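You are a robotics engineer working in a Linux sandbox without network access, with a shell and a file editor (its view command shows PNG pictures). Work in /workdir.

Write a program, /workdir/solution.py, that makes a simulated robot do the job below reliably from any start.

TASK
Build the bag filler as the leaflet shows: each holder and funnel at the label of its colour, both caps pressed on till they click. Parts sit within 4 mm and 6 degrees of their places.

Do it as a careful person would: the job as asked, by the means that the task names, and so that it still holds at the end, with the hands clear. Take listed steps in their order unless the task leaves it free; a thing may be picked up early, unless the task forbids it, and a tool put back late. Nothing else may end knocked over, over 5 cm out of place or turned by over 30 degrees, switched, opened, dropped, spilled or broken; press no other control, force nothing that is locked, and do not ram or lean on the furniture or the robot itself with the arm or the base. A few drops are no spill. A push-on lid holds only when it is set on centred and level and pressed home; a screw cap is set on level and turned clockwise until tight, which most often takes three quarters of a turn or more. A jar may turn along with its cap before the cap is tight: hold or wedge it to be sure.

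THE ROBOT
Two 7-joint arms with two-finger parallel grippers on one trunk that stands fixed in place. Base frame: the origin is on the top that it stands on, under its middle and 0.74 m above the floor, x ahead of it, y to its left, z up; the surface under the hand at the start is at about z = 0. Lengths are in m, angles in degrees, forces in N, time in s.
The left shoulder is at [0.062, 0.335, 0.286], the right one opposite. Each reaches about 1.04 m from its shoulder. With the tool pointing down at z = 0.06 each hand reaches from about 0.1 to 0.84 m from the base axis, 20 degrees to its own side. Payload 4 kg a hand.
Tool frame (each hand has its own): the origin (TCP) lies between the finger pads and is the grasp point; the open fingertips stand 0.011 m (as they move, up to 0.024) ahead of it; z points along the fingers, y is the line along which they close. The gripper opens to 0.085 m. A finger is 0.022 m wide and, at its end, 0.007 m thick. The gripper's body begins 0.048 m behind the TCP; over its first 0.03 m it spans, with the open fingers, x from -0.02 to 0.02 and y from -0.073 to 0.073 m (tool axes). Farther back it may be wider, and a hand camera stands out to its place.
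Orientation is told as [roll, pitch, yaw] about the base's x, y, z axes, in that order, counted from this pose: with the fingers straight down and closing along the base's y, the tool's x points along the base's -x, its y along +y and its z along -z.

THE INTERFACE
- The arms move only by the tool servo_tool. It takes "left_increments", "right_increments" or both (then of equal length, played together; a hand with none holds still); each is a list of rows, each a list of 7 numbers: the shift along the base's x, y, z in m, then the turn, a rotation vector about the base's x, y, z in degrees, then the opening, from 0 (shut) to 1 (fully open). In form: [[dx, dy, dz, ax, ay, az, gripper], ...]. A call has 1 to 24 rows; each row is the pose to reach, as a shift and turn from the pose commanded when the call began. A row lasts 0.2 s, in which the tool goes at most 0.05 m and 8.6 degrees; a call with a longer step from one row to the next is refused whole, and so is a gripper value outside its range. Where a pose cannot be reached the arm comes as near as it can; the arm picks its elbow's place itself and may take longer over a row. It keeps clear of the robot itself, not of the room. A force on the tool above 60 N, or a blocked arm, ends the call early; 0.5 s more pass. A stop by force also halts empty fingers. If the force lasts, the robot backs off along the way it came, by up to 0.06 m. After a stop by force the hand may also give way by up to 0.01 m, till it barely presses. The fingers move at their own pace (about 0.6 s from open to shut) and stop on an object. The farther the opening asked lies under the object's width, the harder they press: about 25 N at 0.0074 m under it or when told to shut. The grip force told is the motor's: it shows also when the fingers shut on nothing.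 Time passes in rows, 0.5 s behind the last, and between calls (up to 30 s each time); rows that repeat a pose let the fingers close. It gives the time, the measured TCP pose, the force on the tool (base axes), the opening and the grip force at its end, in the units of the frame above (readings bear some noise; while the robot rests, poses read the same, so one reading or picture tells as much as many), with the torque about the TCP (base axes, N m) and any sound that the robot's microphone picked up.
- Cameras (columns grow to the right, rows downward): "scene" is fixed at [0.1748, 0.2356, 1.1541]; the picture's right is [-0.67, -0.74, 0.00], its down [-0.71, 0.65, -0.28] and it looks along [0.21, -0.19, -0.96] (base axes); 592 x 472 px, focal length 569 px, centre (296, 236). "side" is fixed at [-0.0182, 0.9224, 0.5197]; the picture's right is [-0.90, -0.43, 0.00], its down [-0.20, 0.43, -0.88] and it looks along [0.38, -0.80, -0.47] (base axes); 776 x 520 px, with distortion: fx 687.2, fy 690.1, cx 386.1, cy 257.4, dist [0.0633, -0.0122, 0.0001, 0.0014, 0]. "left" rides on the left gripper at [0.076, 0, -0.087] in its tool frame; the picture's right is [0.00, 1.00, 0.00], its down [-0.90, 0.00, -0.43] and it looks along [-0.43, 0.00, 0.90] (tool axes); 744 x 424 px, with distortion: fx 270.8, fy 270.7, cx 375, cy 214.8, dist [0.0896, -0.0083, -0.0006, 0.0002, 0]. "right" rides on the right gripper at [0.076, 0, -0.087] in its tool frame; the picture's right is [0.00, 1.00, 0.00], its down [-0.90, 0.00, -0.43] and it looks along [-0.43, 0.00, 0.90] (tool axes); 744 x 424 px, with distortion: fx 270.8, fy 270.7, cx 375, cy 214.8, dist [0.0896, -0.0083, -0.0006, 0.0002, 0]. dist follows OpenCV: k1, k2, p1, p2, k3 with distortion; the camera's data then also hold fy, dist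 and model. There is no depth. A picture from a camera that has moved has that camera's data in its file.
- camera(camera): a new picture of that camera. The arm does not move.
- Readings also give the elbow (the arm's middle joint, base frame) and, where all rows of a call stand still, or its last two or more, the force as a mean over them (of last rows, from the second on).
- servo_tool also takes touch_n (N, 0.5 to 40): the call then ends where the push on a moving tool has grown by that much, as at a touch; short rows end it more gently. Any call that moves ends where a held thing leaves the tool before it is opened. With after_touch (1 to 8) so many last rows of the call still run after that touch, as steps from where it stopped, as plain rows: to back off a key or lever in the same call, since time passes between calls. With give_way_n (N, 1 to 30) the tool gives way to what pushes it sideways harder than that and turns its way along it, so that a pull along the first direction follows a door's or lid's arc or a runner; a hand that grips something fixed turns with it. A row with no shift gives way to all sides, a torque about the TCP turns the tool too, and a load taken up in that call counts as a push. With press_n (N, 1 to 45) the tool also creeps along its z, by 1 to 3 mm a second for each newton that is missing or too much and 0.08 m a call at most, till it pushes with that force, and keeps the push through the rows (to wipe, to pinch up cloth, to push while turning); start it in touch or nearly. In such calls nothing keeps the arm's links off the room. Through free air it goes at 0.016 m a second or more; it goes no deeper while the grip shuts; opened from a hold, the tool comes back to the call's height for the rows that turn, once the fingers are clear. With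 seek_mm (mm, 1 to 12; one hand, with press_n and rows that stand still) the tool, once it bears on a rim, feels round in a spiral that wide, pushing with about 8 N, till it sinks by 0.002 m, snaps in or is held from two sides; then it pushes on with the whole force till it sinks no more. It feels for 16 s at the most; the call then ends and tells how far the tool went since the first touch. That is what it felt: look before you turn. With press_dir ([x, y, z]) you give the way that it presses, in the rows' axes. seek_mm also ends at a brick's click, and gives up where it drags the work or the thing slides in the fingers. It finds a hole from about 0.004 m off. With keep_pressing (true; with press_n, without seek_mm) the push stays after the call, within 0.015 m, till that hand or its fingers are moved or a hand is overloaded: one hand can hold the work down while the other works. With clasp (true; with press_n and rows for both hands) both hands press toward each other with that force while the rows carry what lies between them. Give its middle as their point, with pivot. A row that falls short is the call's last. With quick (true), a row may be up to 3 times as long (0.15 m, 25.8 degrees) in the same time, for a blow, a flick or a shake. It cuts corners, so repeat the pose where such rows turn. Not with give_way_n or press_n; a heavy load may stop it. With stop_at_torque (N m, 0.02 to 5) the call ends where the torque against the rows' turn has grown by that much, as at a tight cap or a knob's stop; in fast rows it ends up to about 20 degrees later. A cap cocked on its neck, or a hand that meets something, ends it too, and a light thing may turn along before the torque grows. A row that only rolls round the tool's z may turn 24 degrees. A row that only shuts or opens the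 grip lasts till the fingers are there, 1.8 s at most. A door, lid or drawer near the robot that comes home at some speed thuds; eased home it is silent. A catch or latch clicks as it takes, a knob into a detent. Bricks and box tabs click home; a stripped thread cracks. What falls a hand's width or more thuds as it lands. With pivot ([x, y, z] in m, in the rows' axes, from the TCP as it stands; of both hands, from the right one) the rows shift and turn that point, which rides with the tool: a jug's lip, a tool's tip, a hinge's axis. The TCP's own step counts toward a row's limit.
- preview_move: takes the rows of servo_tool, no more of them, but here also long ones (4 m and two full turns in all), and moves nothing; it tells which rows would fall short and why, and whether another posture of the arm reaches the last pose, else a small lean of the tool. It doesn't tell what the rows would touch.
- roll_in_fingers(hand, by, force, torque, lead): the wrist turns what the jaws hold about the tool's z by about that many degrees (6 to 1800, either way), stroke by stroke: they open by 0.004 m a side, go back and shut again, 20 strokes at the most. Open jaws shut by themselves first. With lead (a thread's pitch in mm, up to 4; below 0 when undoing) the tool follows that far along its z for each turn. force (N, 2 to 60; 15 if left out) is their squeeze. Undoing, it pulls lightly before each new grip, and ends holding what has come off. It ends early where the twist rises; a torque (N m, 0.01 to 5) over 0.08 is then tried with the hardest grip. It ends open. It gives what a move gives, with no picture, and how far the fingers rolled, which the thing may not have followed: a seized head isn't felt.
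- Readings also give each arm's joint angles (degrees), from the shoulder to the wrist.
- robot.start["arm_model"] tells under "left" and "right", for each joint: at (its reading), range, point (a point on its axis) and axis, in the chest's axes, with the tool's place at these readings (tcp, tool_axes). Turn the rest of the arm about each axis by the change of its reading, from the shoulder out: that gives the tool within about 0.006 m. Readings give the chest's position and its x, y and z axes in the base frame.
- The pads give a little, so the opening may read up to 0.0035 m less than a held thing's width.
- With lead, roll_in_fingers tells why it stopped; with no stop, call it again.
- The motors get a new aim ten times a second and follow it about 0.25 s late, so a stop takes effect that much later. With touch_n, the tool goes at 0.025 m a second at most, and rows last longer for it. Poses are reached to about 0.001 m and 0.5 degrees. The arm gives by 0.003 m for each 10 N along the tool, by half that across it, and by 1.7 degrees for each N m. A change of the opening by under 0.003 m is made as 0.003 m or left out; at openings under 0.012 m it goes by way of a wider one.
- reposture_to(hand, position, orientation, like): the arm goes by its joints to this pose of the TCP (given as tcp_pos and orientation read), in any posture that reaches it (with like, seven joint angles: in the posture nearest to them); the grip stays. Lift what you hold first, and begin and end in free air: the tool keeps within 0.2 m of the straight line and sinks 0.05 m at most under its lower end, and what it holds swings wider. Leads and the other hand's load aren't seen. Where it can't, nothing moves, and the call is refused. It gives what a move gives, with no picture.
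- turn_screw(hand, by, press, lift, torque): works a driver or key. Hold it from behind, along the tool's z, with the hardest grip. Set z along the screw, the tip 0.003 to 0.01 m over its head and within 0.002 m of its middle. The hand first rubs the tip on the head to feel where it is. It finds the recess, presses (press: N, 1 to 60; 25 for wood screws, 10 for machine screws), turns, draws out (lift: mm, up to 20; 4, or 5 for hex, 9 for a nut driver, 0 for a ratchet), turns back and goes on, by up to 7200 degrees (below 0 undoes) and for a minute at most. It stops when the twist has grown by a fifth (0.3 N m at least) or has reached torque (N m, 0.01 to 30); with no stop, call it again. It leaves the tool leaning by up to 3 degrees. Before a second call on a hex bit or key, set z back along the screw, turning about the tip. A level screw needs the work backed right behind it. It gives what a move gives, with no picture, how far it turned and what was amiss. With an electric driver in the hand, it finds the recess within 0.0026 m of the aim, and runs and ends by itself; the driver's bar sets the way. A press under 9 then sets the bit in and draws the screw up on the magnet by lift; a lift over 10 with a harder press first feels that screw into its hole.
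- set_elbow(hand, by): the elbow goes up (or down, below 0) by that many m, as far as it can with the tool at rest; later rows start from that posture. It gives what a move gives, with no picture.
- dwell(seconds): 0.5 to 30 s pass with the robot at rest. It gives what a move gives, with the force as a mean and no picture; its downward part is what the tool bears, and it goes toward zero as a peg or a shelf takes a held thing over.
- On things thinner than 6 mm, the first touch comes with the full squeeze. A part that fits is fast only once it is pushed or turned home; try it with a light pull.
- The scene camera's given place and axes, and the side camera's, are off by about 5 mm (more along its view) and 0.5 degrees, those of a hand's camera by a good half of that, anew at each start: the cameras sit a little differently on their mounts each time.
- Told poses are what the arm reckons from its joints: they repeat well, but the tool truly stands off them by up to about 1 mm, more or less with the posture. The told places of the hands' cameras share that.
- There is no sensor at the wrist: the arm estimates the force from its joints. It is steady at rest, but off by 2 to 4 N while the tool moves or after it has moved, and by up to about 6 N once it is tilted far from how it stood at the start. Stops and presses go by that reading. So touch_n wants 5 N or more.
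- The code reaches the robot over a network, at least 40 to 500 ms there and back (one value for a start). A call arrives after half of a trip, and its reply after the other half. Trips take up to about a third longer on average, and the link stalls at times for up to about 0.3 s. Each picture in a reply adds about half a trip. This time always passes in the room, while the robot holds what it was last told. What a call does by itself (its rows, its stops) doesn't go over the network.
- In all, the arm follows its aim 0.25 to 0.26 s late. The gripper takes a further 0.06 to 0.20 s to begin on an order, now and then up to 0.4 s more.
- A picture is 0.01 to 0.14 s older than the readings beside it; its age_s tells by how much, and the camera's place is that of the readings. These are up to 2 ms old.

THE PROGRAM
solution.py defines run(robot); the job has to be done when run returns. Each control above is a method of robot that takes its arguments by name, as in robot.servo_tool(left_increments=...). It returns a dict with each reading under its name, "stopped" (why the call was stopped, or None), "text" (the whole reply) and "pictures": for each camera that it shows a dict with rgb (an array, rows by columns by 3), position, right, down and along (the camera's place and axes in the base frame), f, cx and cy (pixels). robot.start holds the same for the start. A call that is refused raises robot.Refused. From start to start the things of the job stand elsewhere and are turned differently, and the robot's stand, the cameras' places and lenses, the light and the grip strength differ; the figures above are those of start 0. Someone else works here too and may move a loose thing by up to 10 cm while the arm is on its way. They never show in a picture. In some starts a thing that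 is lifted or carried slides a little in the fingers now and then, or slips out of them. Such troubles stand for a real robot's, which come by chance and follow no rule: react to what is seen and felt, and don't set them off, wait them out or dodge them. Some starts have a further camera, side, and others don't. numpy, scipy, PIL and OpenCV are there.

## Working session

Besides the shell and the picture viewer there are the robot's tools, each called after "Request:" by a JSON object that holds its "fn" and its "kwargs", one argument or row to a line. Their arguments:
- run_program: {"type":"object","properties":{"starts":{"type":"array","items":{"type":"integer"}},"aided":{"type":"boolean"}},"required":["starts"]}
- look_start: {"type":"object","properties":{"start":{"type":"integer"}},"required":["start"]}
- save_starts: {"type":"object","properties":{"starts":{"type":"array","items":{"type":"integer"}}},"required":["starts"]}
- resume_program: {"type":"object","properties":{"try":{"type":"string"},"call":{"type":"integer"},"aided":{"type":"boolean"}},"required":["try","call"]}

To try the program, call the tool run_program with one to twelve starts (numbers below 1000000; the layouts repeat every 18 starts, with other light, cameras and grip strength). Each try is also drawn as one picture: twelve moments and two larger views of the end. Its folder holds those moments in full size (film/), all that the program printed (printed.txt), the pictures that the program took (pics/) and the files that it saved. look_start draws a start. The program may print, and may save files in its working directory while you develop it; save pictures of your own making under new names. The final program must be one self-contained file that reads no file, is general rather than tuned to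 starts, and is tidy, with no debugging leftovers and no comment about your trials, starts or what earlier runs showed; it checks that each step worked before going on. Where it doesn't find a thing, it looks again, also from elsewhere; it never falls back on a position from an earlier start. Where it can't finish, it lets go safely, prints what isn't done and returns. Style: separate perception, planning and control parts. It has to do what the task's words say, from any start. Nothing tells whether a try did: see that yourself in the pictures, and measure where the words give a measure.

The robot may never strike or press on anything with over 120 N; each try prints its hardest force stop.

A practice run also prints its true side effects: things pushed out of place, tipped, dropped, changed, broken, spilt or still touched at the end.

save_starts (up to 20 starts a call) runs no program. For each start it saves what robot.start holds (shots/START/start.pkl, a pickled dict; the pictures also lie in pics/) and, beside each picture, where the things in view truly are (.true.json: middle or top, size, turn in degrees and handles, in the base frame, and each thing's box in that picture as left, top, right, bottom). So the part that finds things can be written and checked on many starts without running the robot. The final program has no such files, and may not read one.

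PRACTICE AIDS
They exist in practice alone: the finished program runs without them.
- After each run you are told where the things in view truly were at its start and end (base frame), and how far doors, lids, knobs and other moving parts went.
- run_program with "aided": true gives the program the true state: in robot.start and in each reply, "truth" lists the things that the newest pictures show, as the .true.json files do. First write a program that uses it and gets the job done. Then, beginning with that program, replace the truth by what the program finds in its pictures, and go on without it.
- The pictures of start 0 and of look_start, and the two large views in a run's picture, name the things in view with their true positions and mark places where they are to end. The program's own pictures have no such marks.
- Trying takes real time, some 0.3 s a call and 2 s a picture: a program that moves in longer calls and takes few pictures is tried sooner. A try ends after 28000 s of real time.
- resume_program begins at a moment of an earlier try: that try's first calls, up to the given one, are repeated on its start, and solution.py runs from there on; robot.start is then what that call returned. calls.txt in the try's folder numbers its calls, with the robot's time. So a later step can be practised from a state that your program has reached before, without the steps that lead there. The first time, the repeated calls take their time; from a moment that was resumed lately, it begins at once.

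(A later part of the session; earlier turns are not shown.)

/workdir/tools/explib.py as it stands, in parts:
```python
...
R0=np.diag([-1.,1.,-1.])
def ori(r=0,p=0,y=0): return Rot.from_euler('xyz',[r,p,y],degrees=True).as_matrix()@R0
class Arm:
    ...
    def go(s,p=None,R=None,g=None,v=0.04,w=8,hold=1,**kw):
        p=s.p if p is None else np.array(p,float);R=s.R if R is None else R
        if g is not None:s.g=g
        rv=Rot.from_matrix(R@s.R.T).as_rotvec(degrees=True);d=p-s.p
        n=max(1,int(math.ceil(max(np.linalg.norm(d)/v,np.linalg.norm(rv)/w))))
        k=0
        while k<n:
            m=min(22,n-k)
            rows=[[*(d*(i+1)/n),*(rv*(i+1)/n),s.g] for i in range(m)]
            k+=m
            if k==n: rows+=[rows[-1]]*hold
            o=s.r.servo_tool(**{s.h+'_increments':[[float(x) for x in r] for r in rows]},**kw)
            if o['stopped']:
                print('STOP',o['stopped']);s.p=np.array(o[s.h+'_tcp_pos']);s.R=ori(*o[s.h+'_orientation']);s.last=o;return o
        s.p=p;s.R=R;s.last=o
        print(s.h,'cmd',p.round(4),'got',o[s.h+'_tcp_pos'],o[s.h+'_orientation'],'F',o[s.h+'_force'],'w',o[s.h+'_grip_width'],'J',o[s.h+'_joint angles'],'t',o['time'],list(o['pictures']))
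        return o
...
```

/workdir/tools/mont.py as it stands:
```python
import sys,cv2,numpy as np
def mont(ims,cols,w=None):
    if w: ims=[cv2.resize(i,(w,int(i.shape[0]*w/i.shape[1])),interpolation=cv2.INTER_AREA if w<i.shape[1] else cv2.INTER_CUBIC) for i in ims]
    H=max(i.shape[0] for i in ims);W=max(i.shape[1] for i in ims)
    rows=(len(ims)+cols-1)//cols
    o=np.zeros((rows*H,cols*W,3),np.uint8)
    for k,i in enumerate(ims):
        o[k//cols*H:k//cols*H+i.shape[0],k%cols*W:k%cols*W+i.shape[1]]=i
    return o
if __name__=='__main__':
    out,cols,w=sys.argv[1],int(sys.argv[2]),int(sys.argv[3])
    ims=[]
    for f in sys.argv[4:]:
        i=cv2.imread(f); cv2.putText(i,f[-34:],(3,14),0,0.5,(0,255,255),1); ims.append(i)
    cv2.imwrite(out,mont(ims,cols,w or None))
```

View /workdir/view/a.png

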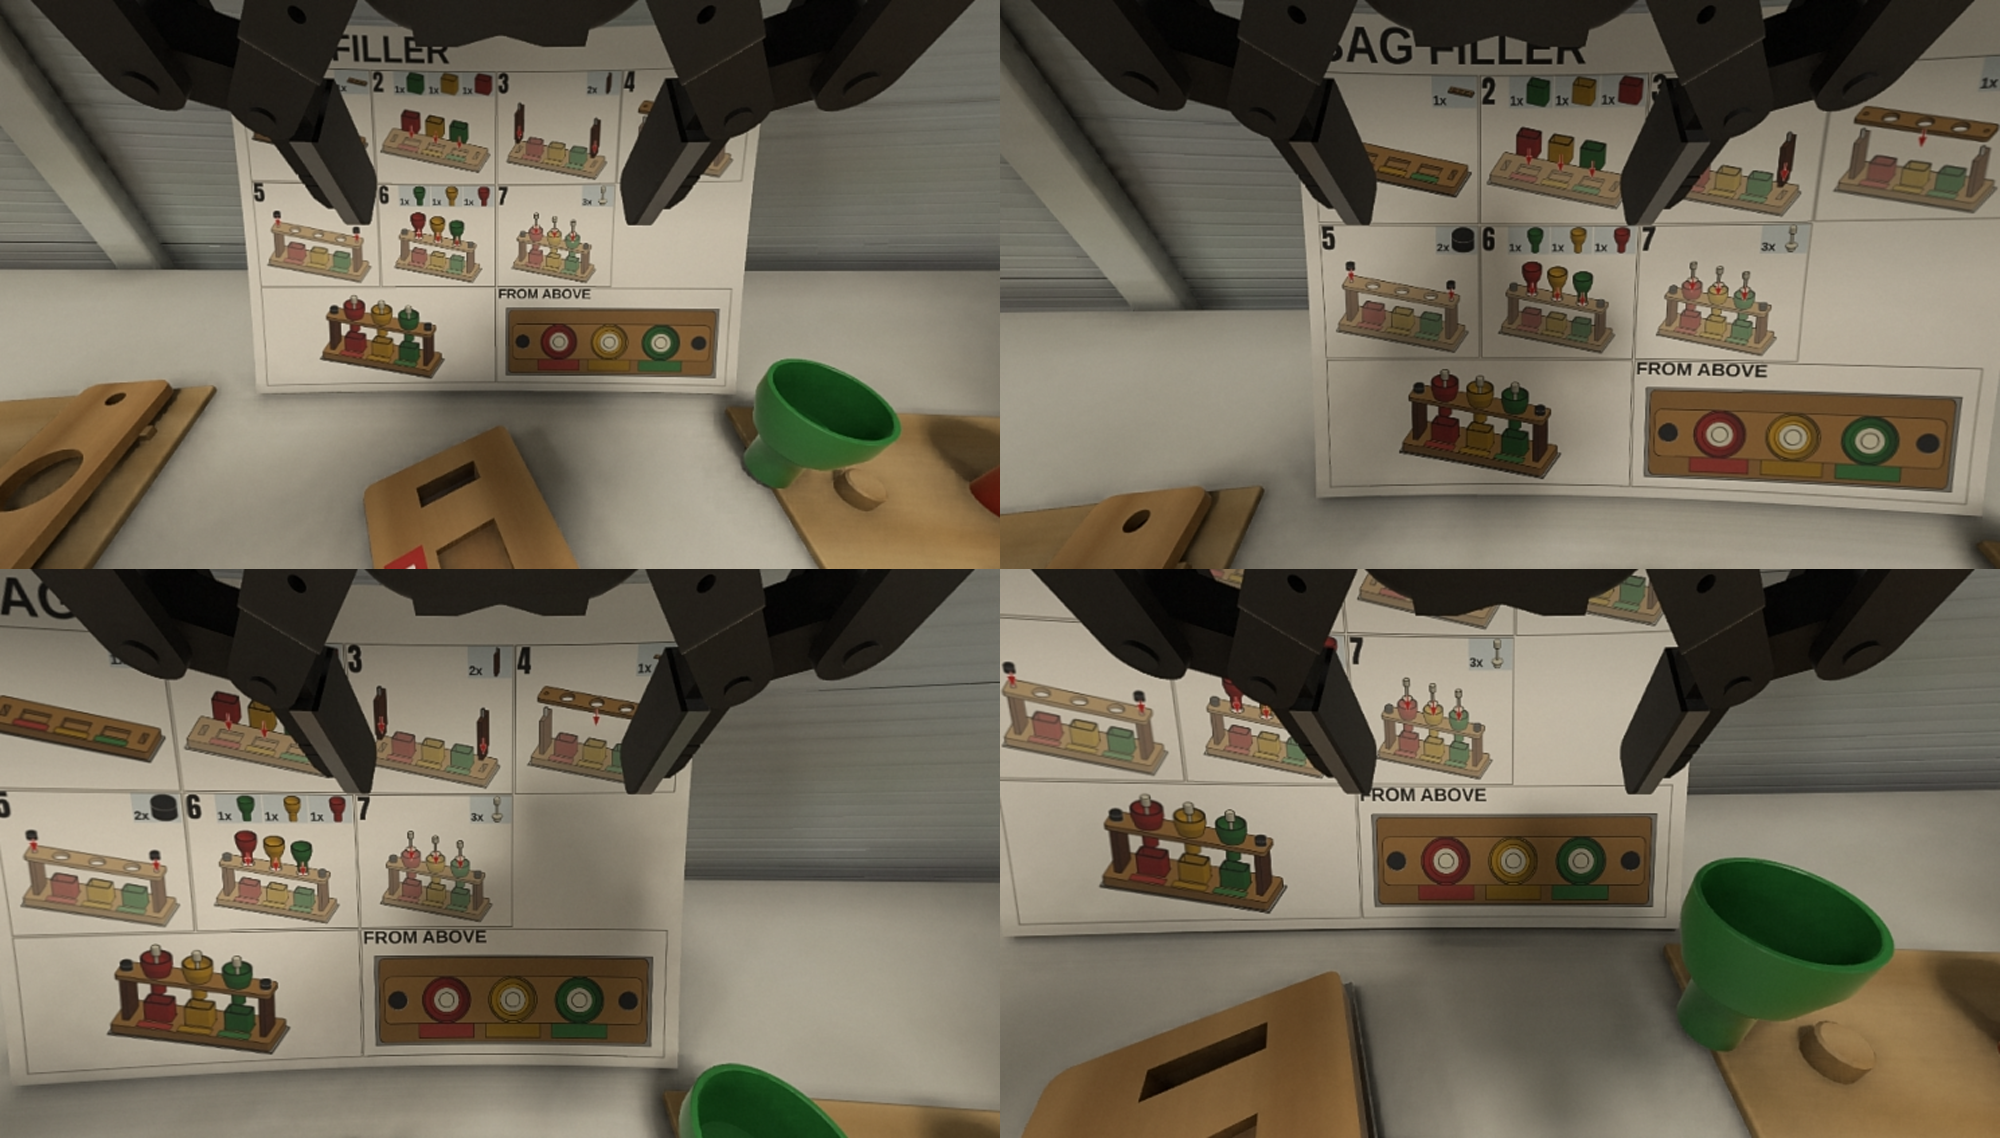

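```bash
cd /workdir; python3 -c "
import pickle,cv2,numpy as np
from tools.mont import mont
ims=[list(pickle.load(open(f'runs/002_start0/{n}.pkl','rb'))['pictures'].values())[0]['rgb'][::-1,::-1,::-1] for n in ['b0','u0','p0']]
cv2.imwrite('view/a.png',mont(ims[:4],2,1000))
o=pickle.load(open(f'runs/002_start0/u0.pkl','rb'));print(o['truth'])
"
```

```text
[{'name': 'filler base', 'centre': [0.311, 0.022, 0.013], 'size': [0.33, 0.11, 0.026], 'yaw': -154.0, 'tilt': 0, 'foot_top_z': [0.0, 0.026]}, {'name': 'upright', 'centre': [0.429, 0.523, 0.078], 'size': [0.012, 0.058, 0.14], 'yaw': -87.0, 'tilt': 0, 'foot_top_z': [0.008, 0.148]}, {'name': 'upright', 'centre': [0.433, 0.448, 0.078], 'size': [0.012, 0.058, 0.14], 'yaw': -87.0, 'tilt': 0, 'foot_top_z': [0.008, 0.148]}, {'name': 'funnel deck', 'centre': [0.369, 0.339, 0.021], 'size': [0.308, 0.058, 0.01], 'yaw': 3.0, 'tilt': 0, 'foot_top_z': [0.016, 0.026]}, {'name': 'red bag holder', 'centre': [0.178, -0.361, 0.032], 'size': [0.052, 0.036, 0.052], 'yaw': 162.0, 'tilt': 13, 'foot_top_z': [0.0, 0.064]}, {'name': 'red funnel', 'centre': [0.445, -0.28, 0.05], 'size': [0.059, 0.059, 0.084], 'yaw': -90.0, 'tilt': 0, 'foot_top_z': [0.008, 0.092]}, {'name': 'stopper', 'centre': [0.371, -0.22, 0.047], 'size': [0.031, 0.031, 0.078], 'yaw': 149.0, 'tilt': 0, 'foot_top_z': [0.008, 0.086]}, {'name': 'yellow bag holder', 'centre': [0.268, -0.153, 0.034], 'size': [0.052, 0.036, 0.052], 'yaw': 94.0, 'tilt': 0, 'foot_top_z': [0.008, 0.06]}, {'name': 'yellow funnel', 'centre': [0.474, -0.411, 0.05], 'size': [0.059, 0.059, 0.084], 'yaw': -32.0, 'tilt': 0, 'foot_top_z': [0.008, 0.092]}, {'name': 'stopper', 'centre': [0.377, -0.401, 0.047], 'size': [0.031, 0.031, 0.078], 'yaw': 105.0, 'tilt': 0, 'foot_top_z': [0.008, 0.086]}, {'name': 'green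 bag holder', 'centre': [0.177, -0.281, 0.032], 'size': [0.052, 0.036, 0.052], 'yaw': -143.0, 'tilt': 12, 'foot_top_z': [0.0, 0.064]}, {'name': 'green funnel', 'centre': [0.46, -0.147, 0.05], 'size': [0.059, 0.059, 0.084], 'yaw': -177.0, 'tilt': 0, 'foot_top_z': [0.008, 0.092]}, {'name': 'stopper', 'centre': [0.292, -0.382, 0.047], 'size': [0.031, 0.031, 0.078], 'yaw': 25.0, 'tilt': 0, 'foot_top_z': [0.008, 0.086]}, {'name': 'locking cap', 'centre': [0.181, 0.417, 0.01], 'size': [0.023, 0.023, 0.019], 'yaw': -152.0, 'tilt': 0, 'foot_top_z': [0.0, 0.019]}, {'name': 'locking cap', 'centre': [0.325, 0.446, 0.018], 'size': [0.023, 0.023, 0.019], 'yaw': 8.0, 'tilt': 0, 'foot_top_z': [0.008, 0.027]}, {'name': 'filler frame board', 'centre': [0.364, 0.424, 0.011], 'size': [0.27, 0.32, 0.022], 'yaw': -87.0, 'tilt': 0, 'foot_top_z': [0.0, 0.022]}]
```

View /workdir/view/a.png

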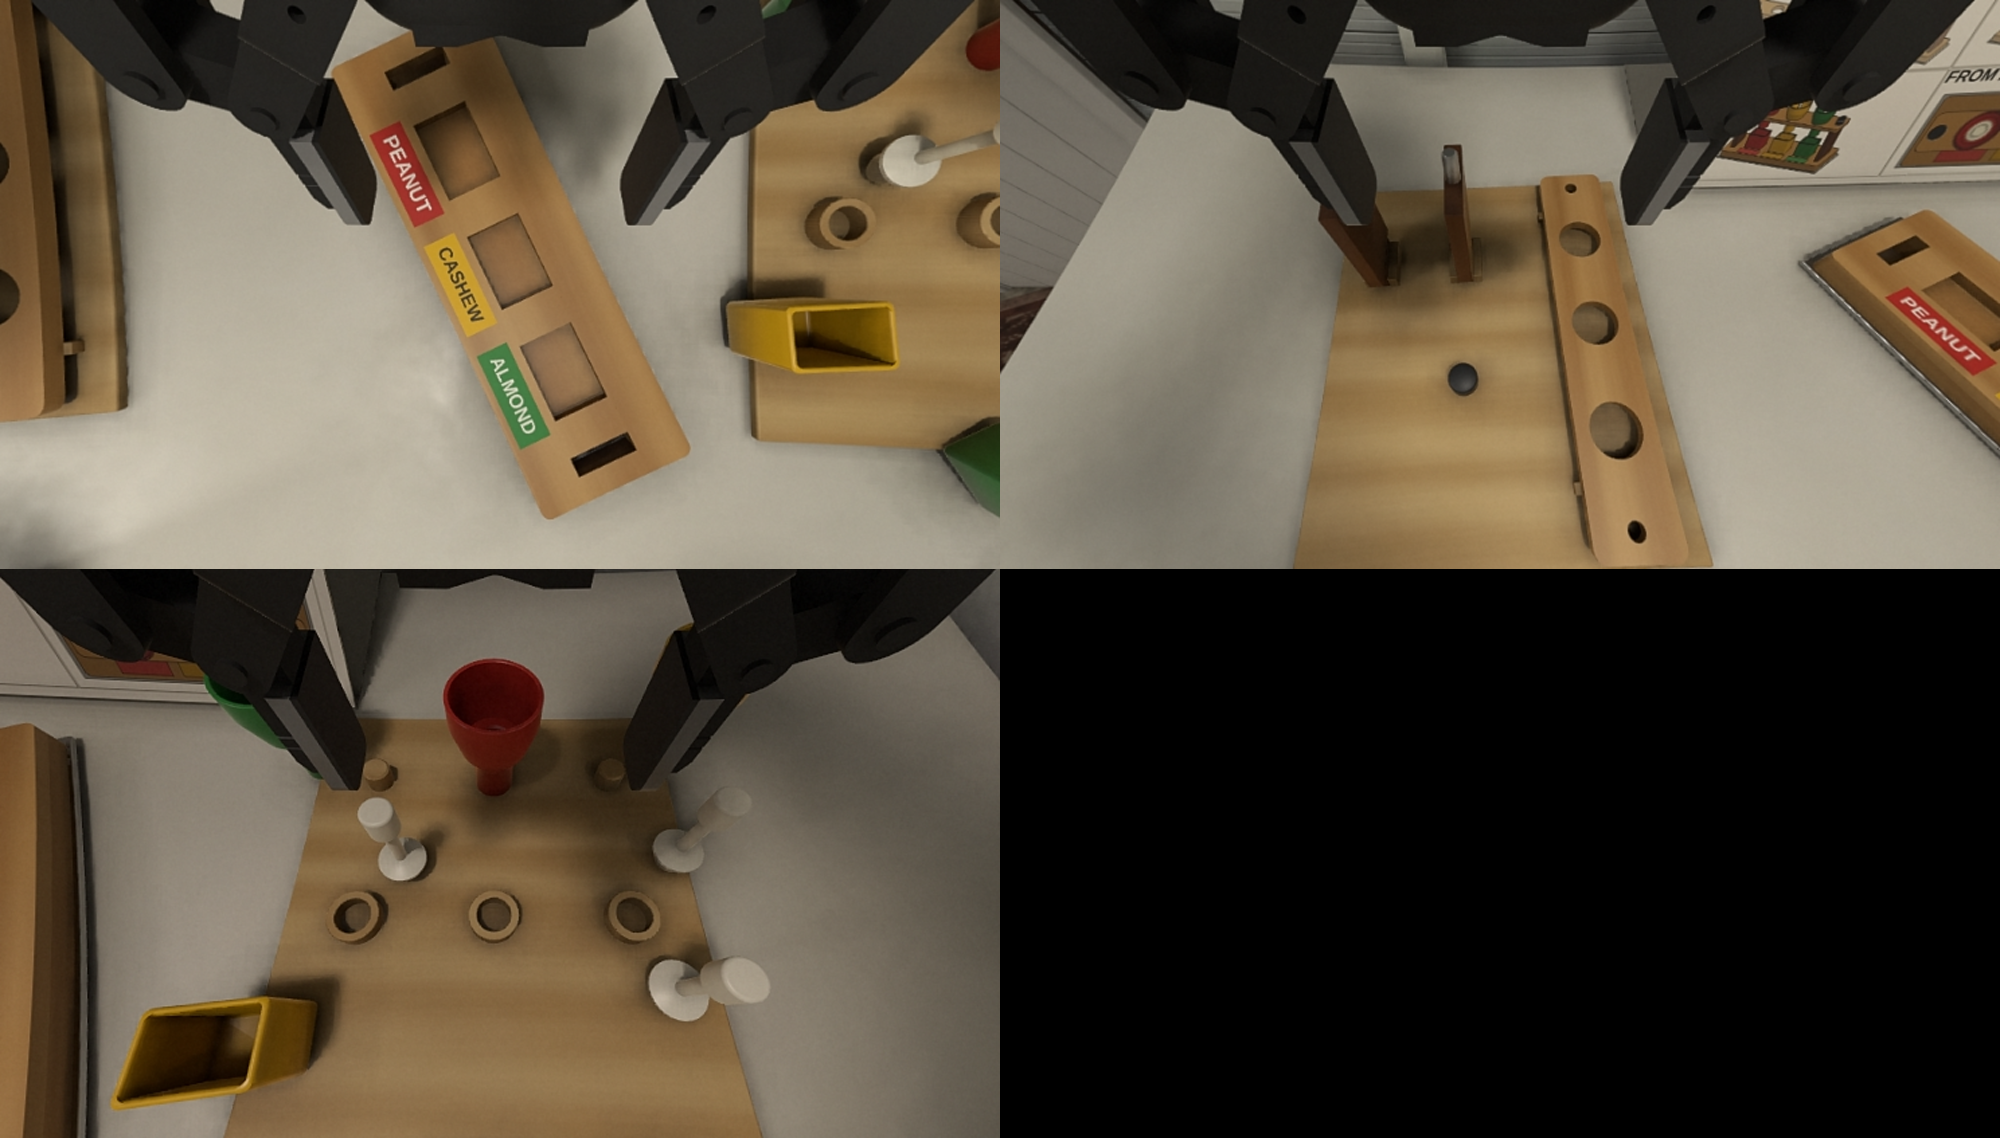

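View /workdir/runs/002_start0/film.png

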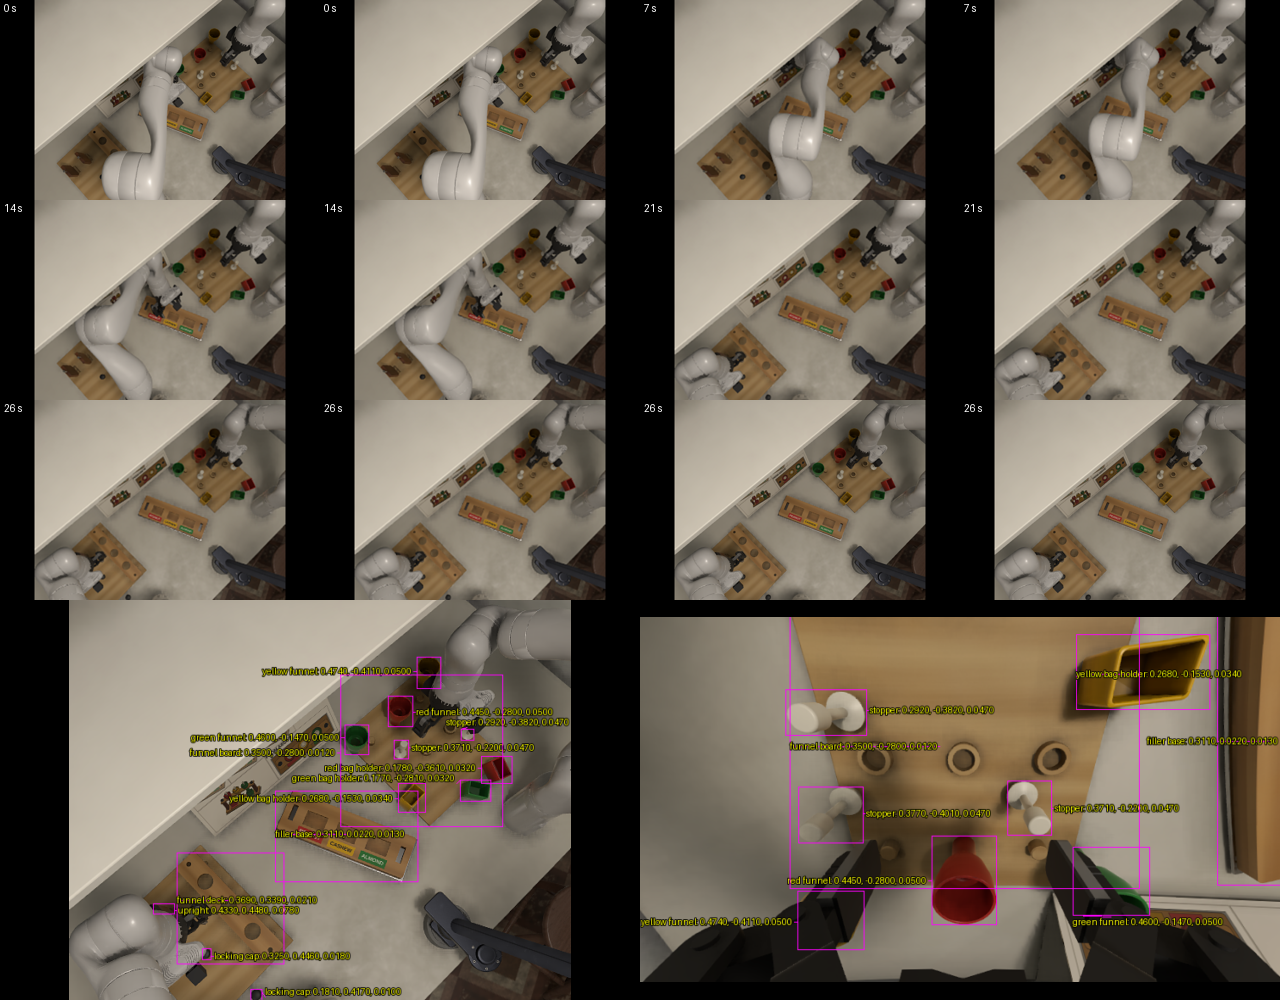

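```bash
cd /workdir; cat > tools/k0.py <<'E'
import pickle,numpy as np
from scipy.spatial.transform import Rotation as Rot
np.set_printoptions(precision=4,suppress=True,linewidth=150)
for s in (0,5):
  d=pickle.load(open(f'shots/{s}/start.pkl','rb'))
  for h in ('left','right'):
    m=d['arm_model'][h]
    R=np.eye(3);t=np.zeros(3);P=[];A=[]
    for q,p,a in zip(m['at'],m['point'],m['axis']):
        p=np.array(p);a=np.array(a)/np.linalg.norm(a)
        P.append(R@p+t);A.append(R@a)
        Ri=Rot.from_rotvec(-a*np.radians(q)).as_matrix()
        t=t+R@(p-Ri@p);R=R@Ri
    print(s,h);print(np.c_[P,A]);print(R@m['tcp']+t);print(R@np.array(m['tool_axes']).T)
for s in range(18):
  d=pickle.load(open(f'shots/{s}/start.pkl','rb'))
  print(s,d['pictures']['scene']['position'],d['pictures']['scene']['along'],d['left_joint angles'],d['right_joint angles'],d['arm_model']['left']['point'][0], d['pictures']['left']['dist'],d['pictures']['left']['cx'])
E
python3 tools/k0.py; python3 tools/mont.py view/a.png 6 330 shots/{0,1,2,3,4,5,6,7,8,9,10,11,12,13,14,15,16,17}/pics/000_scene.png
```

```text
0 left
[[ 0.06    0.33   -0.1283  0.      0.     -1.    ]
 [ 0.06    0.3353  0.     -0.      1.      0.    ]
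 [ 0.06    0.3417  0.2104 -0.      0.      1.    ]
 [ 0.06    0.3354  0.4208 -0.0001  1.      0.    ]
 [ 0.06    0.329   0.6292 -0.     -0.0001  1.    ]
 [ 0.0601  0.3288  0.7351 -0.0001  1.      0.0001]
 [ 0.0601  0.3286  0.9025  0.     -0.0001  1.    ]]
[0.0601 0.3286 1.0446]
[[-1.      0.      0.    ]
 [-0.     -1.     -0.0001]
 [ 0.     -0.0001  1.    ]]
0 right
[[ 0.06   -0.33   -0.1283  0.      0.      1.    ]
 [ 0.06   -0.3354 -0.      0.      1.      0.    ]
 [ 0.06   -0.3418  0.2104 -0.     -0.     -1.    ]
 [ 0.06   -0.3353  0.4208  0.      1.     -0.0001]
 [ 0.0601 -0.329   0.6292 -0.0001 -0.0001 -1.    ]
 [ 0.06   -0.3288  0.7352  0.      1.     -0.0001]
 [ 0.0601 -0.3286  0.9027  0.     -0.0001 -1.    ]]
[ 0.0601 -0.3285  1.0447]
[[-1.      0.0001 -0.    ]
 [-0.0001 -1.      0.0001]
 [-0.      0.0001  1.    ]]
5 left
[[ 0.06    0.33   -0.1283  0.      0.     -1.    ]
 [ 0.06    0.3354  0.      0.0001  1.      0.    ]
 [ 0.06    0.3418  0.2104  0.0001 -0.      1.    ]
 [ 0.0601  0.3354  0.4208  0.0001  1.      0.    ]
 [ 0.06    0.329   0.6292  0.      0.      1.    ]
 [ 0.0601  0.3289  0.735   0.0001  1.      0.    ]
 [ 0.06    0.3287  0.9025  0.     -0.      1.    ]]
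[0.06   0.3286 1.0445]
[[-1.     -0.0002  0.    ]
 [ 0.0002 -1.     -0.    ]
 [ 0.     -0.      1.    ]]
5 right
[[ 0.06   -0.33   -0.1283  0.      0.      1.    ]
 [ 0.06   -0.3354  0.      0.0001  1.      0.    ]
 [ 0.06   -0.3418  0.2104  0.0001 -0.     -1.    ]
 [ 0.06   -0.3353  0.4207  0.0001  1.     -0.    ]
 [ 0.06   -0.329   0.6291  0.0001 -0.0001 -1.    ]
 [ 0.0599 -0.3288  0.7351  0.      1.     -0.0001]
 [ 0.06   -0.3286  0.9026  0.0001 -0.     -1.    ]]
[ 0.06   -0.3285  1.0446]
[[-1.      0.     -0.0001]
 [-0.     -1.      0.    ]
 [-0.0001  0.      1.    ]]
0 [0.1748 0.2356 1.1541] [ 0.2092 -0.1909 -0.9591] [23.5, 20.3, -26.3, 90.8, 9.4, 71.0, 128.5] [87.0, -18.0, 48.0, 109.1, 13.3, 83.3, 138.0] [0.06, 0.33, -0.1283] [ 0.0896 -0.0083 -0.0006  0.0002  0.    ] 375.0
1 [ 0.1656 -0.1483  1.1313] [ 0.1784  0.1697 -0.9692] [-7.7, 22.1, -44.2, 96.3, 16.4, 68.3, 139.4] [-27.3, 36.3, -64.1, 93.6, 34.0, 72.0, 136.7] [0.06, 0.33, -0.1283] [ 0.0896 -0.0083 -0.0006  0.0002  0.    ] 375.0
2 [-0.0166 -0.0802  1.0966] [ 0.2719  0.0845 -0.9586] [17.6, 14.0, -21.1, 108.0, 5.8, 59.1, 138.8] [-27.3, 45.4, -67.7, 82.5, 42.1, 79.8, 138.6] [0.06, 0.33, -0.1283] [ 0.0896 -0.0083 -0.0006  0.0002  0.    ] 375.0
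3 [ 0.0286 -0.1478  1.1288] [ 0.2449  0.1504 -0.9578] [14.6, 35.1, -20.1, 75.1, 12.0, 71.9, 144.8] [77.6, -18.5, 42.0, 113.3, 12.3, 80.9, 140.9] [0.06, 0.33, -0.1283] [ 0.0896 -0.0083 -0.0006  0.0002  0.    ] 375.0
4 [-0.1758  0.5741  1.4368] [ 0.3474 -0.2581 -0.9015] [-45.6, 24.5, 18.3, 82.1, -7.8, 74.5, -115.7] [-3.2, 48.5, -95.8, 87.2, 48.6, 96.2, 91.4] [0.06, 0.33, -0.1283] [ 0.0896 -0.0083 -0.0006  0.0002  0.    ] 375.0
5 [ 0.0049 -0.2053  1.1328] [ 0.2962  0.1538 -0.9427] [11.5, 26.8, -28.6, 91.2, 13.7, 65.5, 136.8] [-42.4, 39.9, -85.3, 93.3, 39.9, 84.4, 133.9] [0.06, 0.33, -0.1283] [ 0.0896 -0.0083 -0.0006  0.0002  0.    ] 375.0
6 [ 0.005  -0.0387  1.0906] [ 0.3036  0.0876 -0.9488] [147.3, -57.8, 78.0, 81.4, 58.9, 104.7, 123.7] [25.5, 7.6, -9.7, 99.6, 1.3, 72.8, 144.5] [0.06, 0.33, -0.1283] [ 0.0896 -0.0083 -0.0006  0.0002  0.    ] 375.0
7 [-0.0007  0.3652  1.1183] [ 0.241  -0.228  -0.9434] [1.7, 6.3, -30.8, 110.1, 3.5, 64.6, 146.1] [8.9, 13.2, -29.3, 109.9, 7.5, 58.7, 138.5] [0.06, 0.33, -0.1283] [ 0.0896 -0.0083 -0.0006  0.0002  0.    ] 375.0
8 [-0.0485 -0.1353  1.0923] [ 0.2991  0.1077 -0.9481] [23.4, 30.8, -20.8, 82.7, 11.3, 68.6, 134.3] [77.2, -12.7, 44.6, 111.6, 9.0, 77.7, 144.9] [0.06, 0.33, -0.1283] [ 0.0896 -0.0083 -0.0006  0.0002  0.    ] 375.0
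9 [-0.0741  0.1703  1.1299] [ 0.2739  0.0185 -0.9616] [11.4, 34.4, 43.3, 82.4, -23.9, 72.6, -146.0] [42.1, 21.3, -3.7, 89.3, 1.4, 69.5, 133.9] [0.06, 0.33, -0.1283] [ 0.0896 -0.0083 -0.0006  0.0002  0.    ] 375.0
10 [-0.1006 -0.0826  1.1084] [ 0.3295  0.0317 -0.9436] [38.6, 24.1, 11.3, 92.0, -5.0, 64.5, 153.8] [112.4, -48.8, 82.2, 97.8, 48.3, 90.5, 146.5] [0.06, 0.33, -0.1283] [ 0.0896 -0.0083 -0.0006  0.0002  0.    ] 375.0
11 [0.152  0.214  1.5277] [ 0.0228 -0.1395 -0.99  ] [30.6, 17.5, -15.3, 89.0, 4.7, 74.1, 133.4] [9.5, 23.8, 44.3, 98.7, -18.2, 64.9, -139.8] [0.06, 0.33, -0.1283] [ 0.0896 -0.0083 -0.0006  0.0002  0.    ] 375.0
12 [ 0.021  -0.0098  1.1203] [ 0.303   0.0855 -0.9491] [-16.4, 34.9, -53.3, 88.7, 29.0, 71.1, 138.6] [-5.3, 20.7, -40.7, 95.1, 14.5, 69.5, 141.5] [0.06, 0.33, -0.1283] [ 0.0896 -0.0083 -0.0006  0.0002  0.    ] 375.0
13 [0.1523 0.3708 1.4923] [ 0.0344 -0.1778 -0.9835] [20.2, 17.8, -23.1, 103.0, 7.9, 60.8, 133.7] [-13.8, 19.4, -43.3, 105.2, 15.0, 61.3, 144.8] [0.06, 0.33, -0.1283] [ 0.0896 -0.0083 -0.0006  0.0002  0.    ] 375.0
14 [0.1949 0.0144 1.1585] [ 0.1169  0.0565 -0.9915] [-19.0, 34.3, -54.6, 90.3, 29.1, 70.6, 139.2] [-13.3, 19.6, -46.3, 99.4, 15.3, 67.5, 142.9] [0.06, 0.33, -0.1283] [ 0.0896 -0.0083 -0.0006  0.0002  0.    ] 375.0
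15 [0.1545 0.3657 1.4721] [ 0.0948 -0.2601 -0.9609] [17.4, 34.7, -15.7, 74.9, 9.3, 71.7, 146.8] [32.2, 25.2, 54.2, 95.9, -21.5, 70.0, -153.1] [0.06, 0.33, -0.1283] [ 0.0896 -0.0083 -0.0006  0.0002  0.    ] 375.0
16 [-0.0394  0.0431  1.1542] [ 0.2611  0.0211 -0.9651] [-33.9, 46.6, -77.6, 76.2, 45.3, 90.7, 142.4] [-12.1, 33.6, -47.3, 87.6, 25.6, 70.1, 140.8] [0.06, 0.33, -0.1283] [ 0.0896 -0.0083 -0.0006  0.0002  0.    ] 375.0
17 [0.2006 0.2806 1.1497] [ 0.0653 -0.2034 -0.9769] [19.1, 20.3, -12.6, 90.9, 4.6, 69.4, 147.4] [37.8, -3.8, 11.4, 106.9, 0.8, 76.7, 153.4] [0.06, 0.33, -0.1283] [ 0.0896 -0.0083 -0.0006  0.0002  0.    ] 375.0
```

View /workdir/view/a.png

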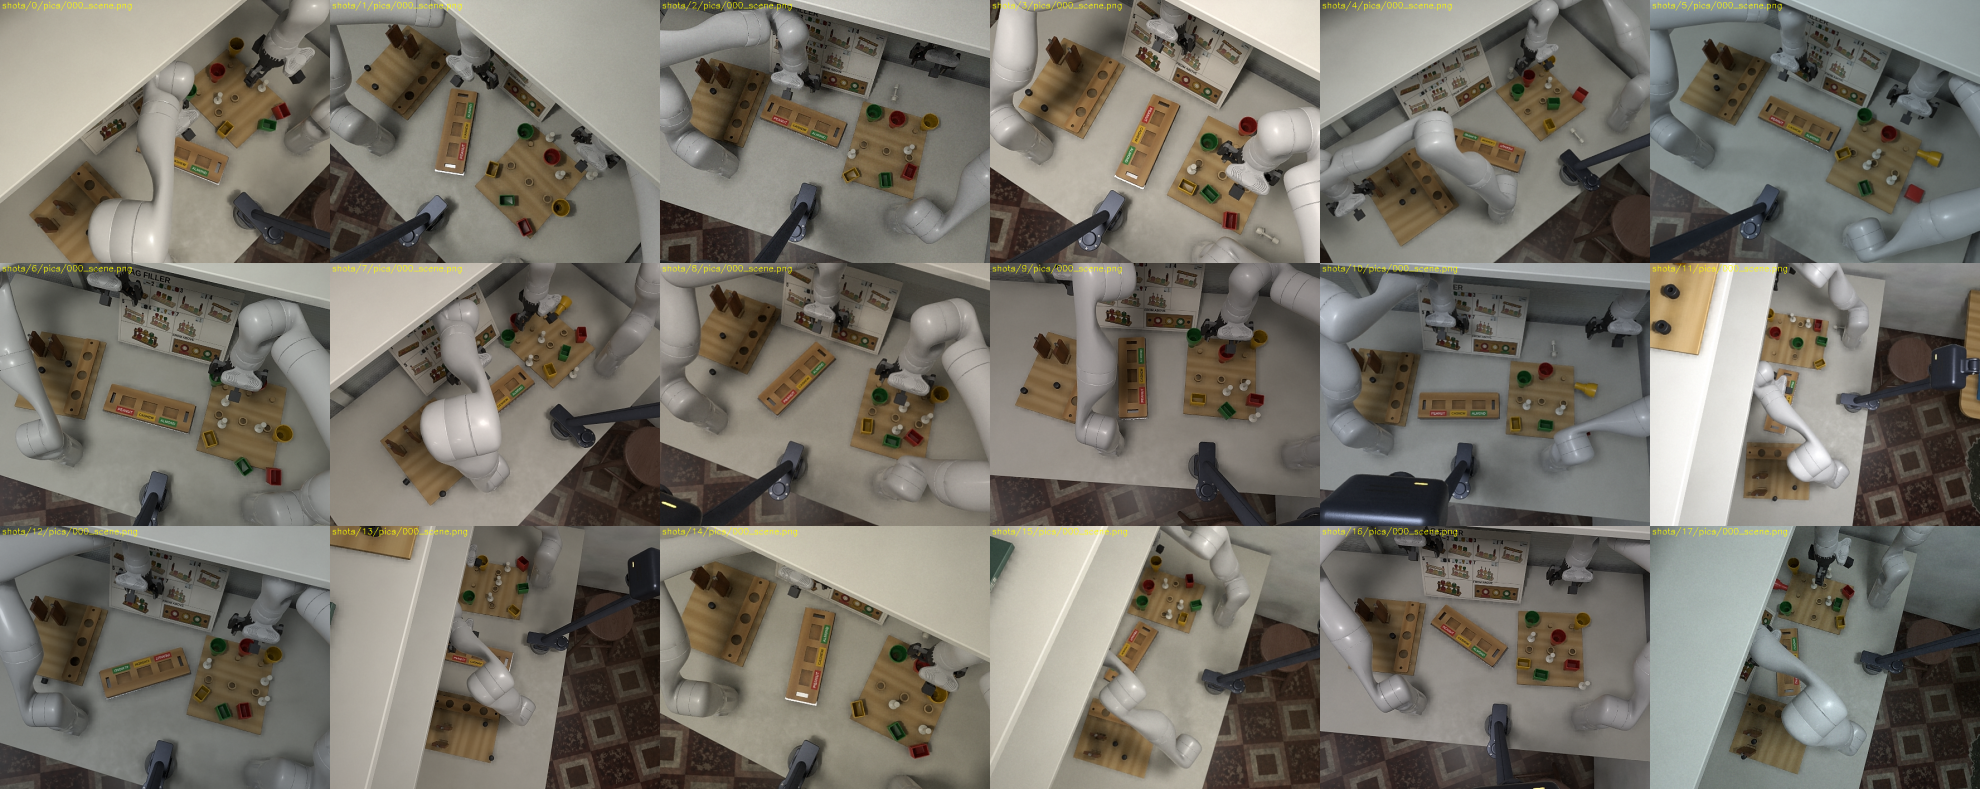

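```bash
cd /workdir; cat > tools/room.py <<'E'
import pickle,numpy as np,cv2
from mont import mont
def proj(c,P):
    P=np.atleast_2d(P)-c['position'];x=P@c['right']/(P@c['along']);y=P@c['down']/(P@c['along'])
    k=c.get('dist',np.zeros(5));r=x*x+y*y;s=1+k[0]*r+k[1]*r*r
    return np.c_[c['f']*(x*s+2*k[2]*x*y+k[3]*(r+2*x*x))+c['cx'],c.get('fy',c['f'])*(y*s+k[2]*(r+2*y*y)+2*k[3]*x*y)+c['cy']],P@c['along']
def line(im,c,a,b,col):
    uv,z=proj(c,np.linspace(a,b,60));uv=uv[(z>0.05)&(np.abs(uv).max(1)<2000)]
    cv2.polylines(im,[np.int32(uv)],False,col,1)
ims=[]
for s,cam in ((11,'side'),(15,'side'),(0,'scene'),(2,'scene'),(7,'side'),(10,'scene')):
    c=pickle.load(open(f'shots/{s}/start.pkl','rb'))['pictures'][cam];im=c['rgb'][...,::-1].copy()
    for x in (0.45,0.5):
        line(im,c,[x,-.8,.7],[x,1,.7],(0,0,255)); line(im,c,[x,-.8,.75],[x,1,.75],(255,0,0))
    for x in (-0.05,0.7,0.75): line(im,c,[x,-.8,0],[x,1,0],(0,255,0))
    for y in (-0.7,-0.6,0.9): line(im,c,[-.05,y,0],[.75,y,0],(0,255,255))
    line(im,c,[0,0,0],[0,0,1],(255,0,255));line(im,c,[0,0,0],[.1,0,0],(255,0,255))
    ims.append(im)
cv2.imwrite('view/a.png',mont(ims,3))
E
python3 tools/room.py
```

```text
(no output)
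```

View /workdir/view/a.png

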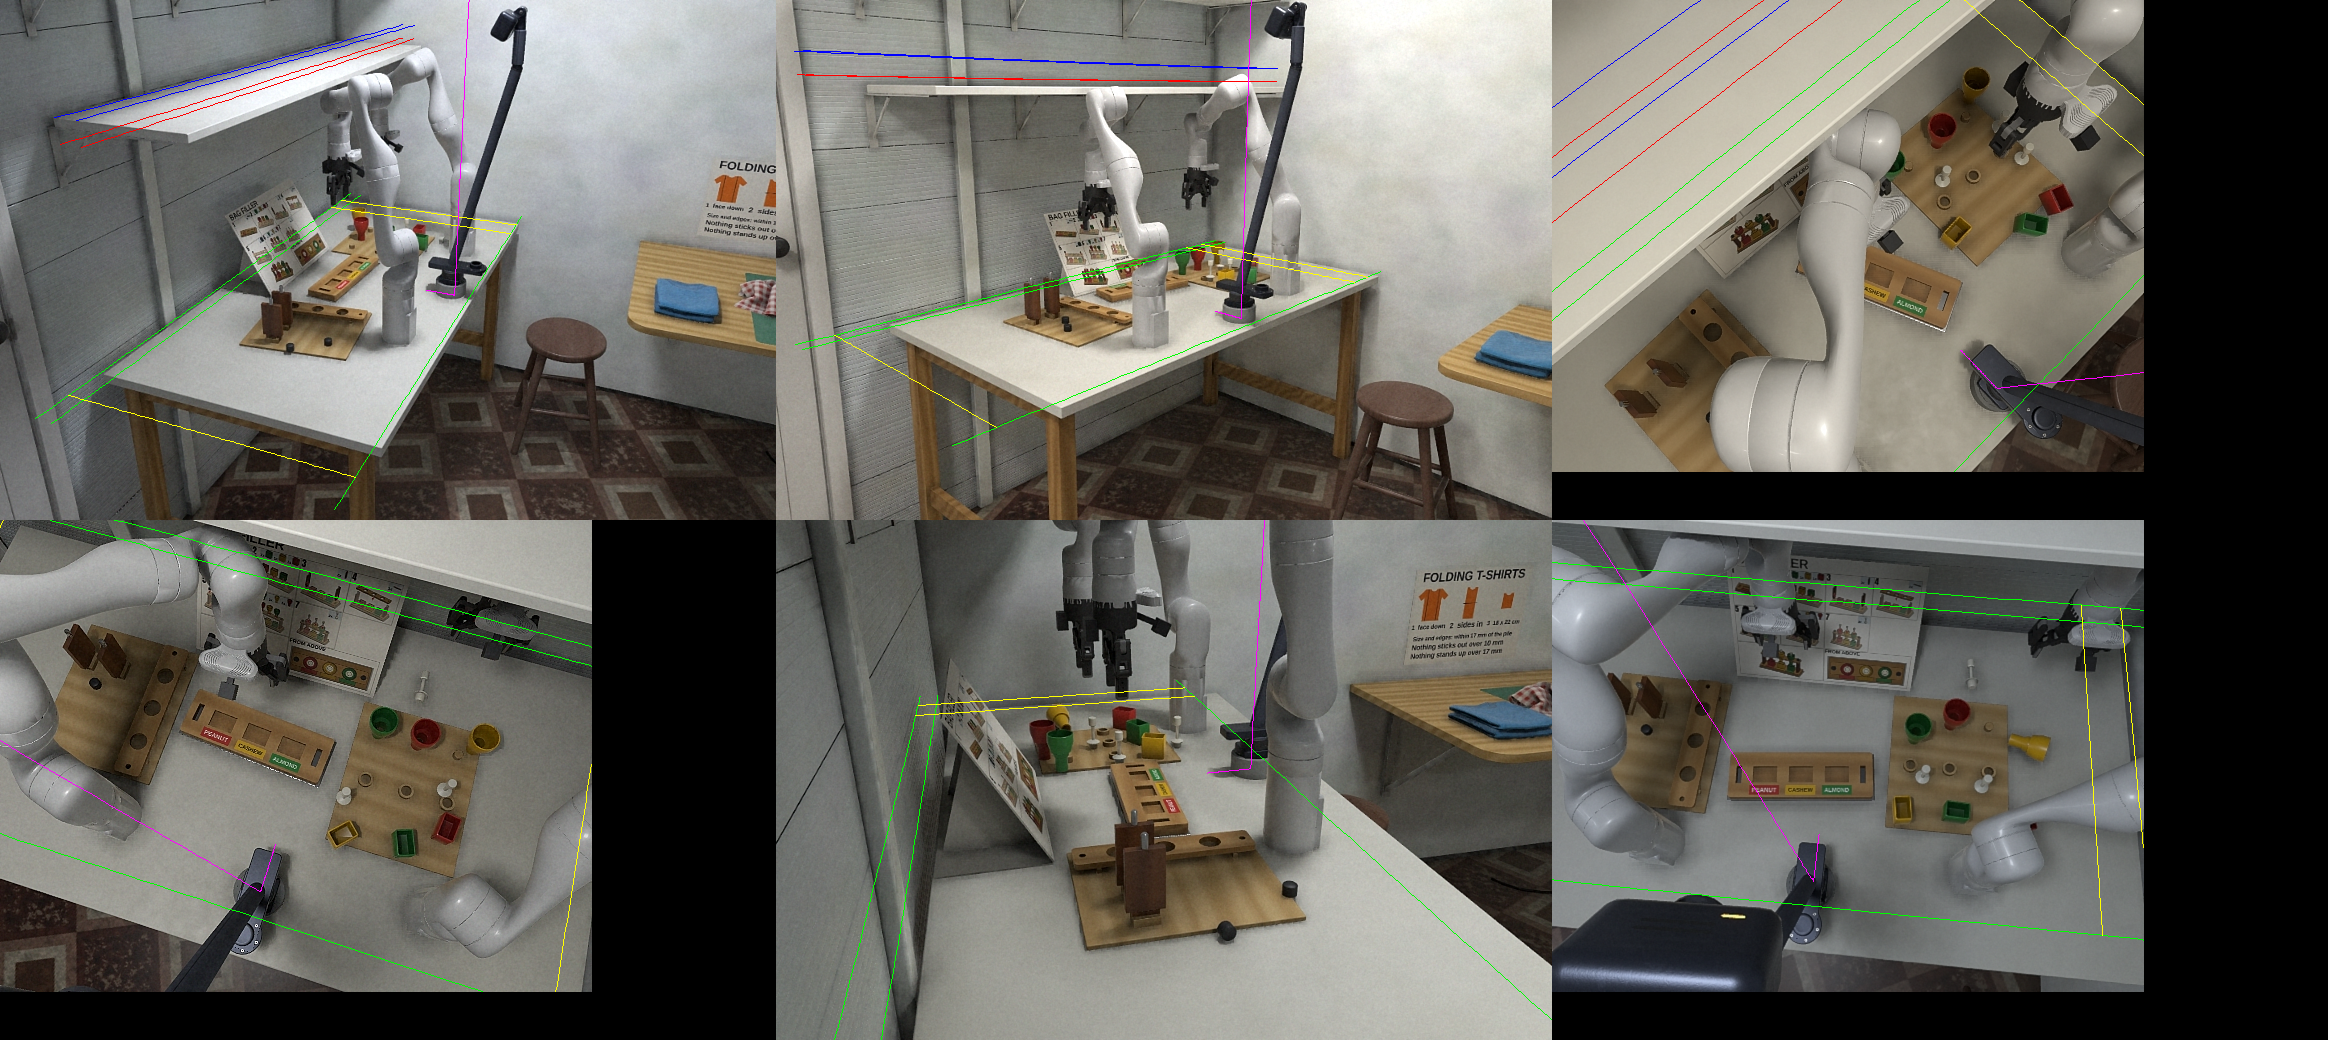

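```bash
cd /workdir; cat > tools/room2.py <<'E'
import pickle,numpy as np,cv2
np.set_printoptions(precision=3,suppress=True)
def ray(s,cam,u,v):
    c=pickle.load(open(f'shots/{s}/start.pkl','rb'))['pictures'][cam]
    K=np.array([[c['f'],0,c['cx']],[0,c.get('fy',c['f']),c['cy']],[0,0,1]])
    x,y=cv2.undistortPoints(np.array([[[u,v]]],float),K,c.get('dist',np.zeros(5)))[0,0]
    return c['position'],x*c['right']+y*c['down']+c['along']
def at(s,cam,u,v,ax,val):
    p,d=ray(s,cam,u,v);return p+d*(val-p[ax])/d[ax]
for z in (0.66,0.68):
  print(z,'shelf top corner 11',at(11,'side',188,135,2,z),'15 low corner',ray(15,'side',160,95)[0],'scene0',at(0,'scene',215,181,2,z),'scene2',at(2,'scene',400,35,2,z),'scene10',at(10,'scene',300,35,2,z))
print('15 shelf bottom', at(15,'side',160,95,0,0.36),at(15,'side',160,86,0,0.36))
print('table corners 11',at(11,'side',102,375,2,0),at(11,'side',382,446,2,0),at(11,'side',518,224,2,0))
print('table corners 15',at(15,'side',114,325,2,0),at(15,'side',285,406,2,0),at(15,'side',602,275,2,0))
print('table corner 9',at(9,'side',580*776/660,243*776/660,2,0))
print('table 10',at(10,'scene',578,200,2,0),at(10,'scene',500,112,2,0))
print('pole',at(11,'side',518,68,1,0),at(11,'side',462,258,1,0),at(11,'side',436,260,1,0),at(11,'side',486,268,1,0))
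E
python3 tools/room2.py
```

```text
0.66 shelf top corner 11 [0.431 0.716 0.66 ] 15 low corner [-1.191  1.61   0.678] scene0 [0.373 0.157 0.66 ] scene2 [ 0.333 -0.078  0.66 ] scene10 [ 0.284 -0.05   0.66 ]
0.68 shelf top corner 11 [0.379 0.781 0.68 ] 15 low corner [-1.191  1.61   0.678] scene0 [0.365 0.16  0.68 ] scene2 [ 0.317 -0.078  0.68 ] scene10 [ 0.267 -0.051  0.68 ]
15 shelf bottom [0.36  0.751 0.659] [0.36  0.749 0.679]
table corners 11 [0.739 0.797 0.   ] [-0.065  0.783  0.   ] [-0.054 -0.714  0.   ]
table corners 15 [0.72  0.755 0.   ] [-0.069  0.748  0.   ] [-0.065 -0.752  0.   ]
table corner 9 [-0.067 -0.507  0.   ]
table 10 [ 0.439 -0.697  0.   ] [ 0.663 -0.523  0.   ]
pole [-0.15   0.     0.735] [-0.019  0.     0.138] [0.068 0.    0.116] [-0.099  0.     0.117]
```

```bash
cd /workdir; cat >> tools/explib.py <<'E'
UP,FO,HA=0.4208,0.3143,0.3095
SH={'left':np.array([0.06,0.33,0.2859]),'right':np.array([0.06,-0.33,0.2859])}
SG={'left':np.array([-1,1,1,1,1,1,1]),'right':np.array([1,1,-1,1,-1,1,-1])}
def zyz(R,s):
    b=s*np.arccos(np.clip(R[2,2],-1,1))
    return np.array([np.arctan2(s*R[1,2],s*R[0,2]),b,np.arctan2(s*R[2,1],-s*R[2,0])])
def ik(h,p,R,psi,s1=1,s2=1):
    W=p-HA*R[:,2];d=W-SH[h];D=np.linalg.norm(d);e=d/D
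    c=(D*D-UP*UP-FO*FO)/(2*UP*FO)
    if abs(c)>1:return None
    a4=np.arccos(c);l=(D*D+UP*UP-FO*FO)/(2*D);r=np.sqrt(UP*UP-l*l)
    side=np.cross([0,0,1],e);side/=np.linalg.norm(side);up=np.cross(e,side)
    E=l*e+r*(np.cos(np.radians(psi))*up+np.sin(np.radians(psi))*side)
    u=E/UP;f=(d-E)/FO;n=np.cross(u,f);n/=np.linalg.norm(n)
    R3=np.c_[np.cross(n,u),n,u];R4=np.c_[np.cross(n,f),n,f]
    return np.degrees(np.r_[zyz(R3,s1),a4,zyz(R4.T@R@np.diag([-1,-1,1]),s2)])*SG[h]
def swivel(h,o):
    R=ori(*o[h+'_orientation']);W=np.array(o[h+'_tcp_pos'])-HA*R[:,2];e=W-SH[h];e/=np.linalg.norm(e)
    side=np.cross([0,0,1],e);side/=np.linalg.norm(side);up=np.cross(e,side);E=np.array(o[h+'_elbow'])-SH[h]
    return round(float(np.degrees(np.arctan2(E@side,E@up))),1)
def eul(R): return [float(x) for x in Rot.from_matrix(R@R0).as_euler('xyz',degrees=True)]
def repost(a,p,R,psi):
    p=np.array(p,float);q=ik(a.h,p,R,psi)
    o=a.r.reposture_to(hand=a.h,position=[float(x) for x in p],orientation=eul(R),like=[float(x) for x in q])
    a.p=p;a.R=R
    print('repost',q.round(1),o[a.h+'_joint angles'],o[a.h+'_tcp_pos'],o[a.h+'_orientation'],swivel(a.h,o),o['time'],o['stopped'])
E
sed -i "s/'t',o\['time'\],list(o\['pictures'\]))/'t',o['time'],'psi',swivel(s.h,o),o[s.h+'_elbow'])/" tools/explib.py
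cp tools/explib.py solution.py; cat >> solution.py <<'E'
def run(robot):
    L=Arm(robot,'left');R=Arm(robot,'right')
    for h in SH:
        o=robot.start;print(ik(h,np.array(o[h+'_tcp_pos']),ori(*o[h+'_orientation']),swivel(h,o)),o[h+'_joint angles'],swivel(h,o))
    repost(L,[0.32,0.40,0.22],ori(0,0,170),0)
    for x in (0.36,0.40,0.44,0.48,0.52,0.56,0.45,0.32):
        L.go([x,0.40,0.22])
    repost(L,[0.32,0.40,0.22],ori(0,0,170),40)
    for x in (0.32,0.40,0.48,0.56,0.45,0.32):
        L.go([x,0.40,0.22])
    L.go([0.3,0.1,0.22]);L.go([0.3,0.1,0.1]);L.go([0.3,0.1,0.22]);L.go([0.3,0.55,0.22]);L.go([0.32,0.40,0.22])
    for y in (120,60,20,-20,-60,-100,-140):
        L.go(None,ori(0,0,y))
    print(robot.set_elbow(hand='left',by=-0.05)['text'][:600])
E
```

```text
(no output)
```

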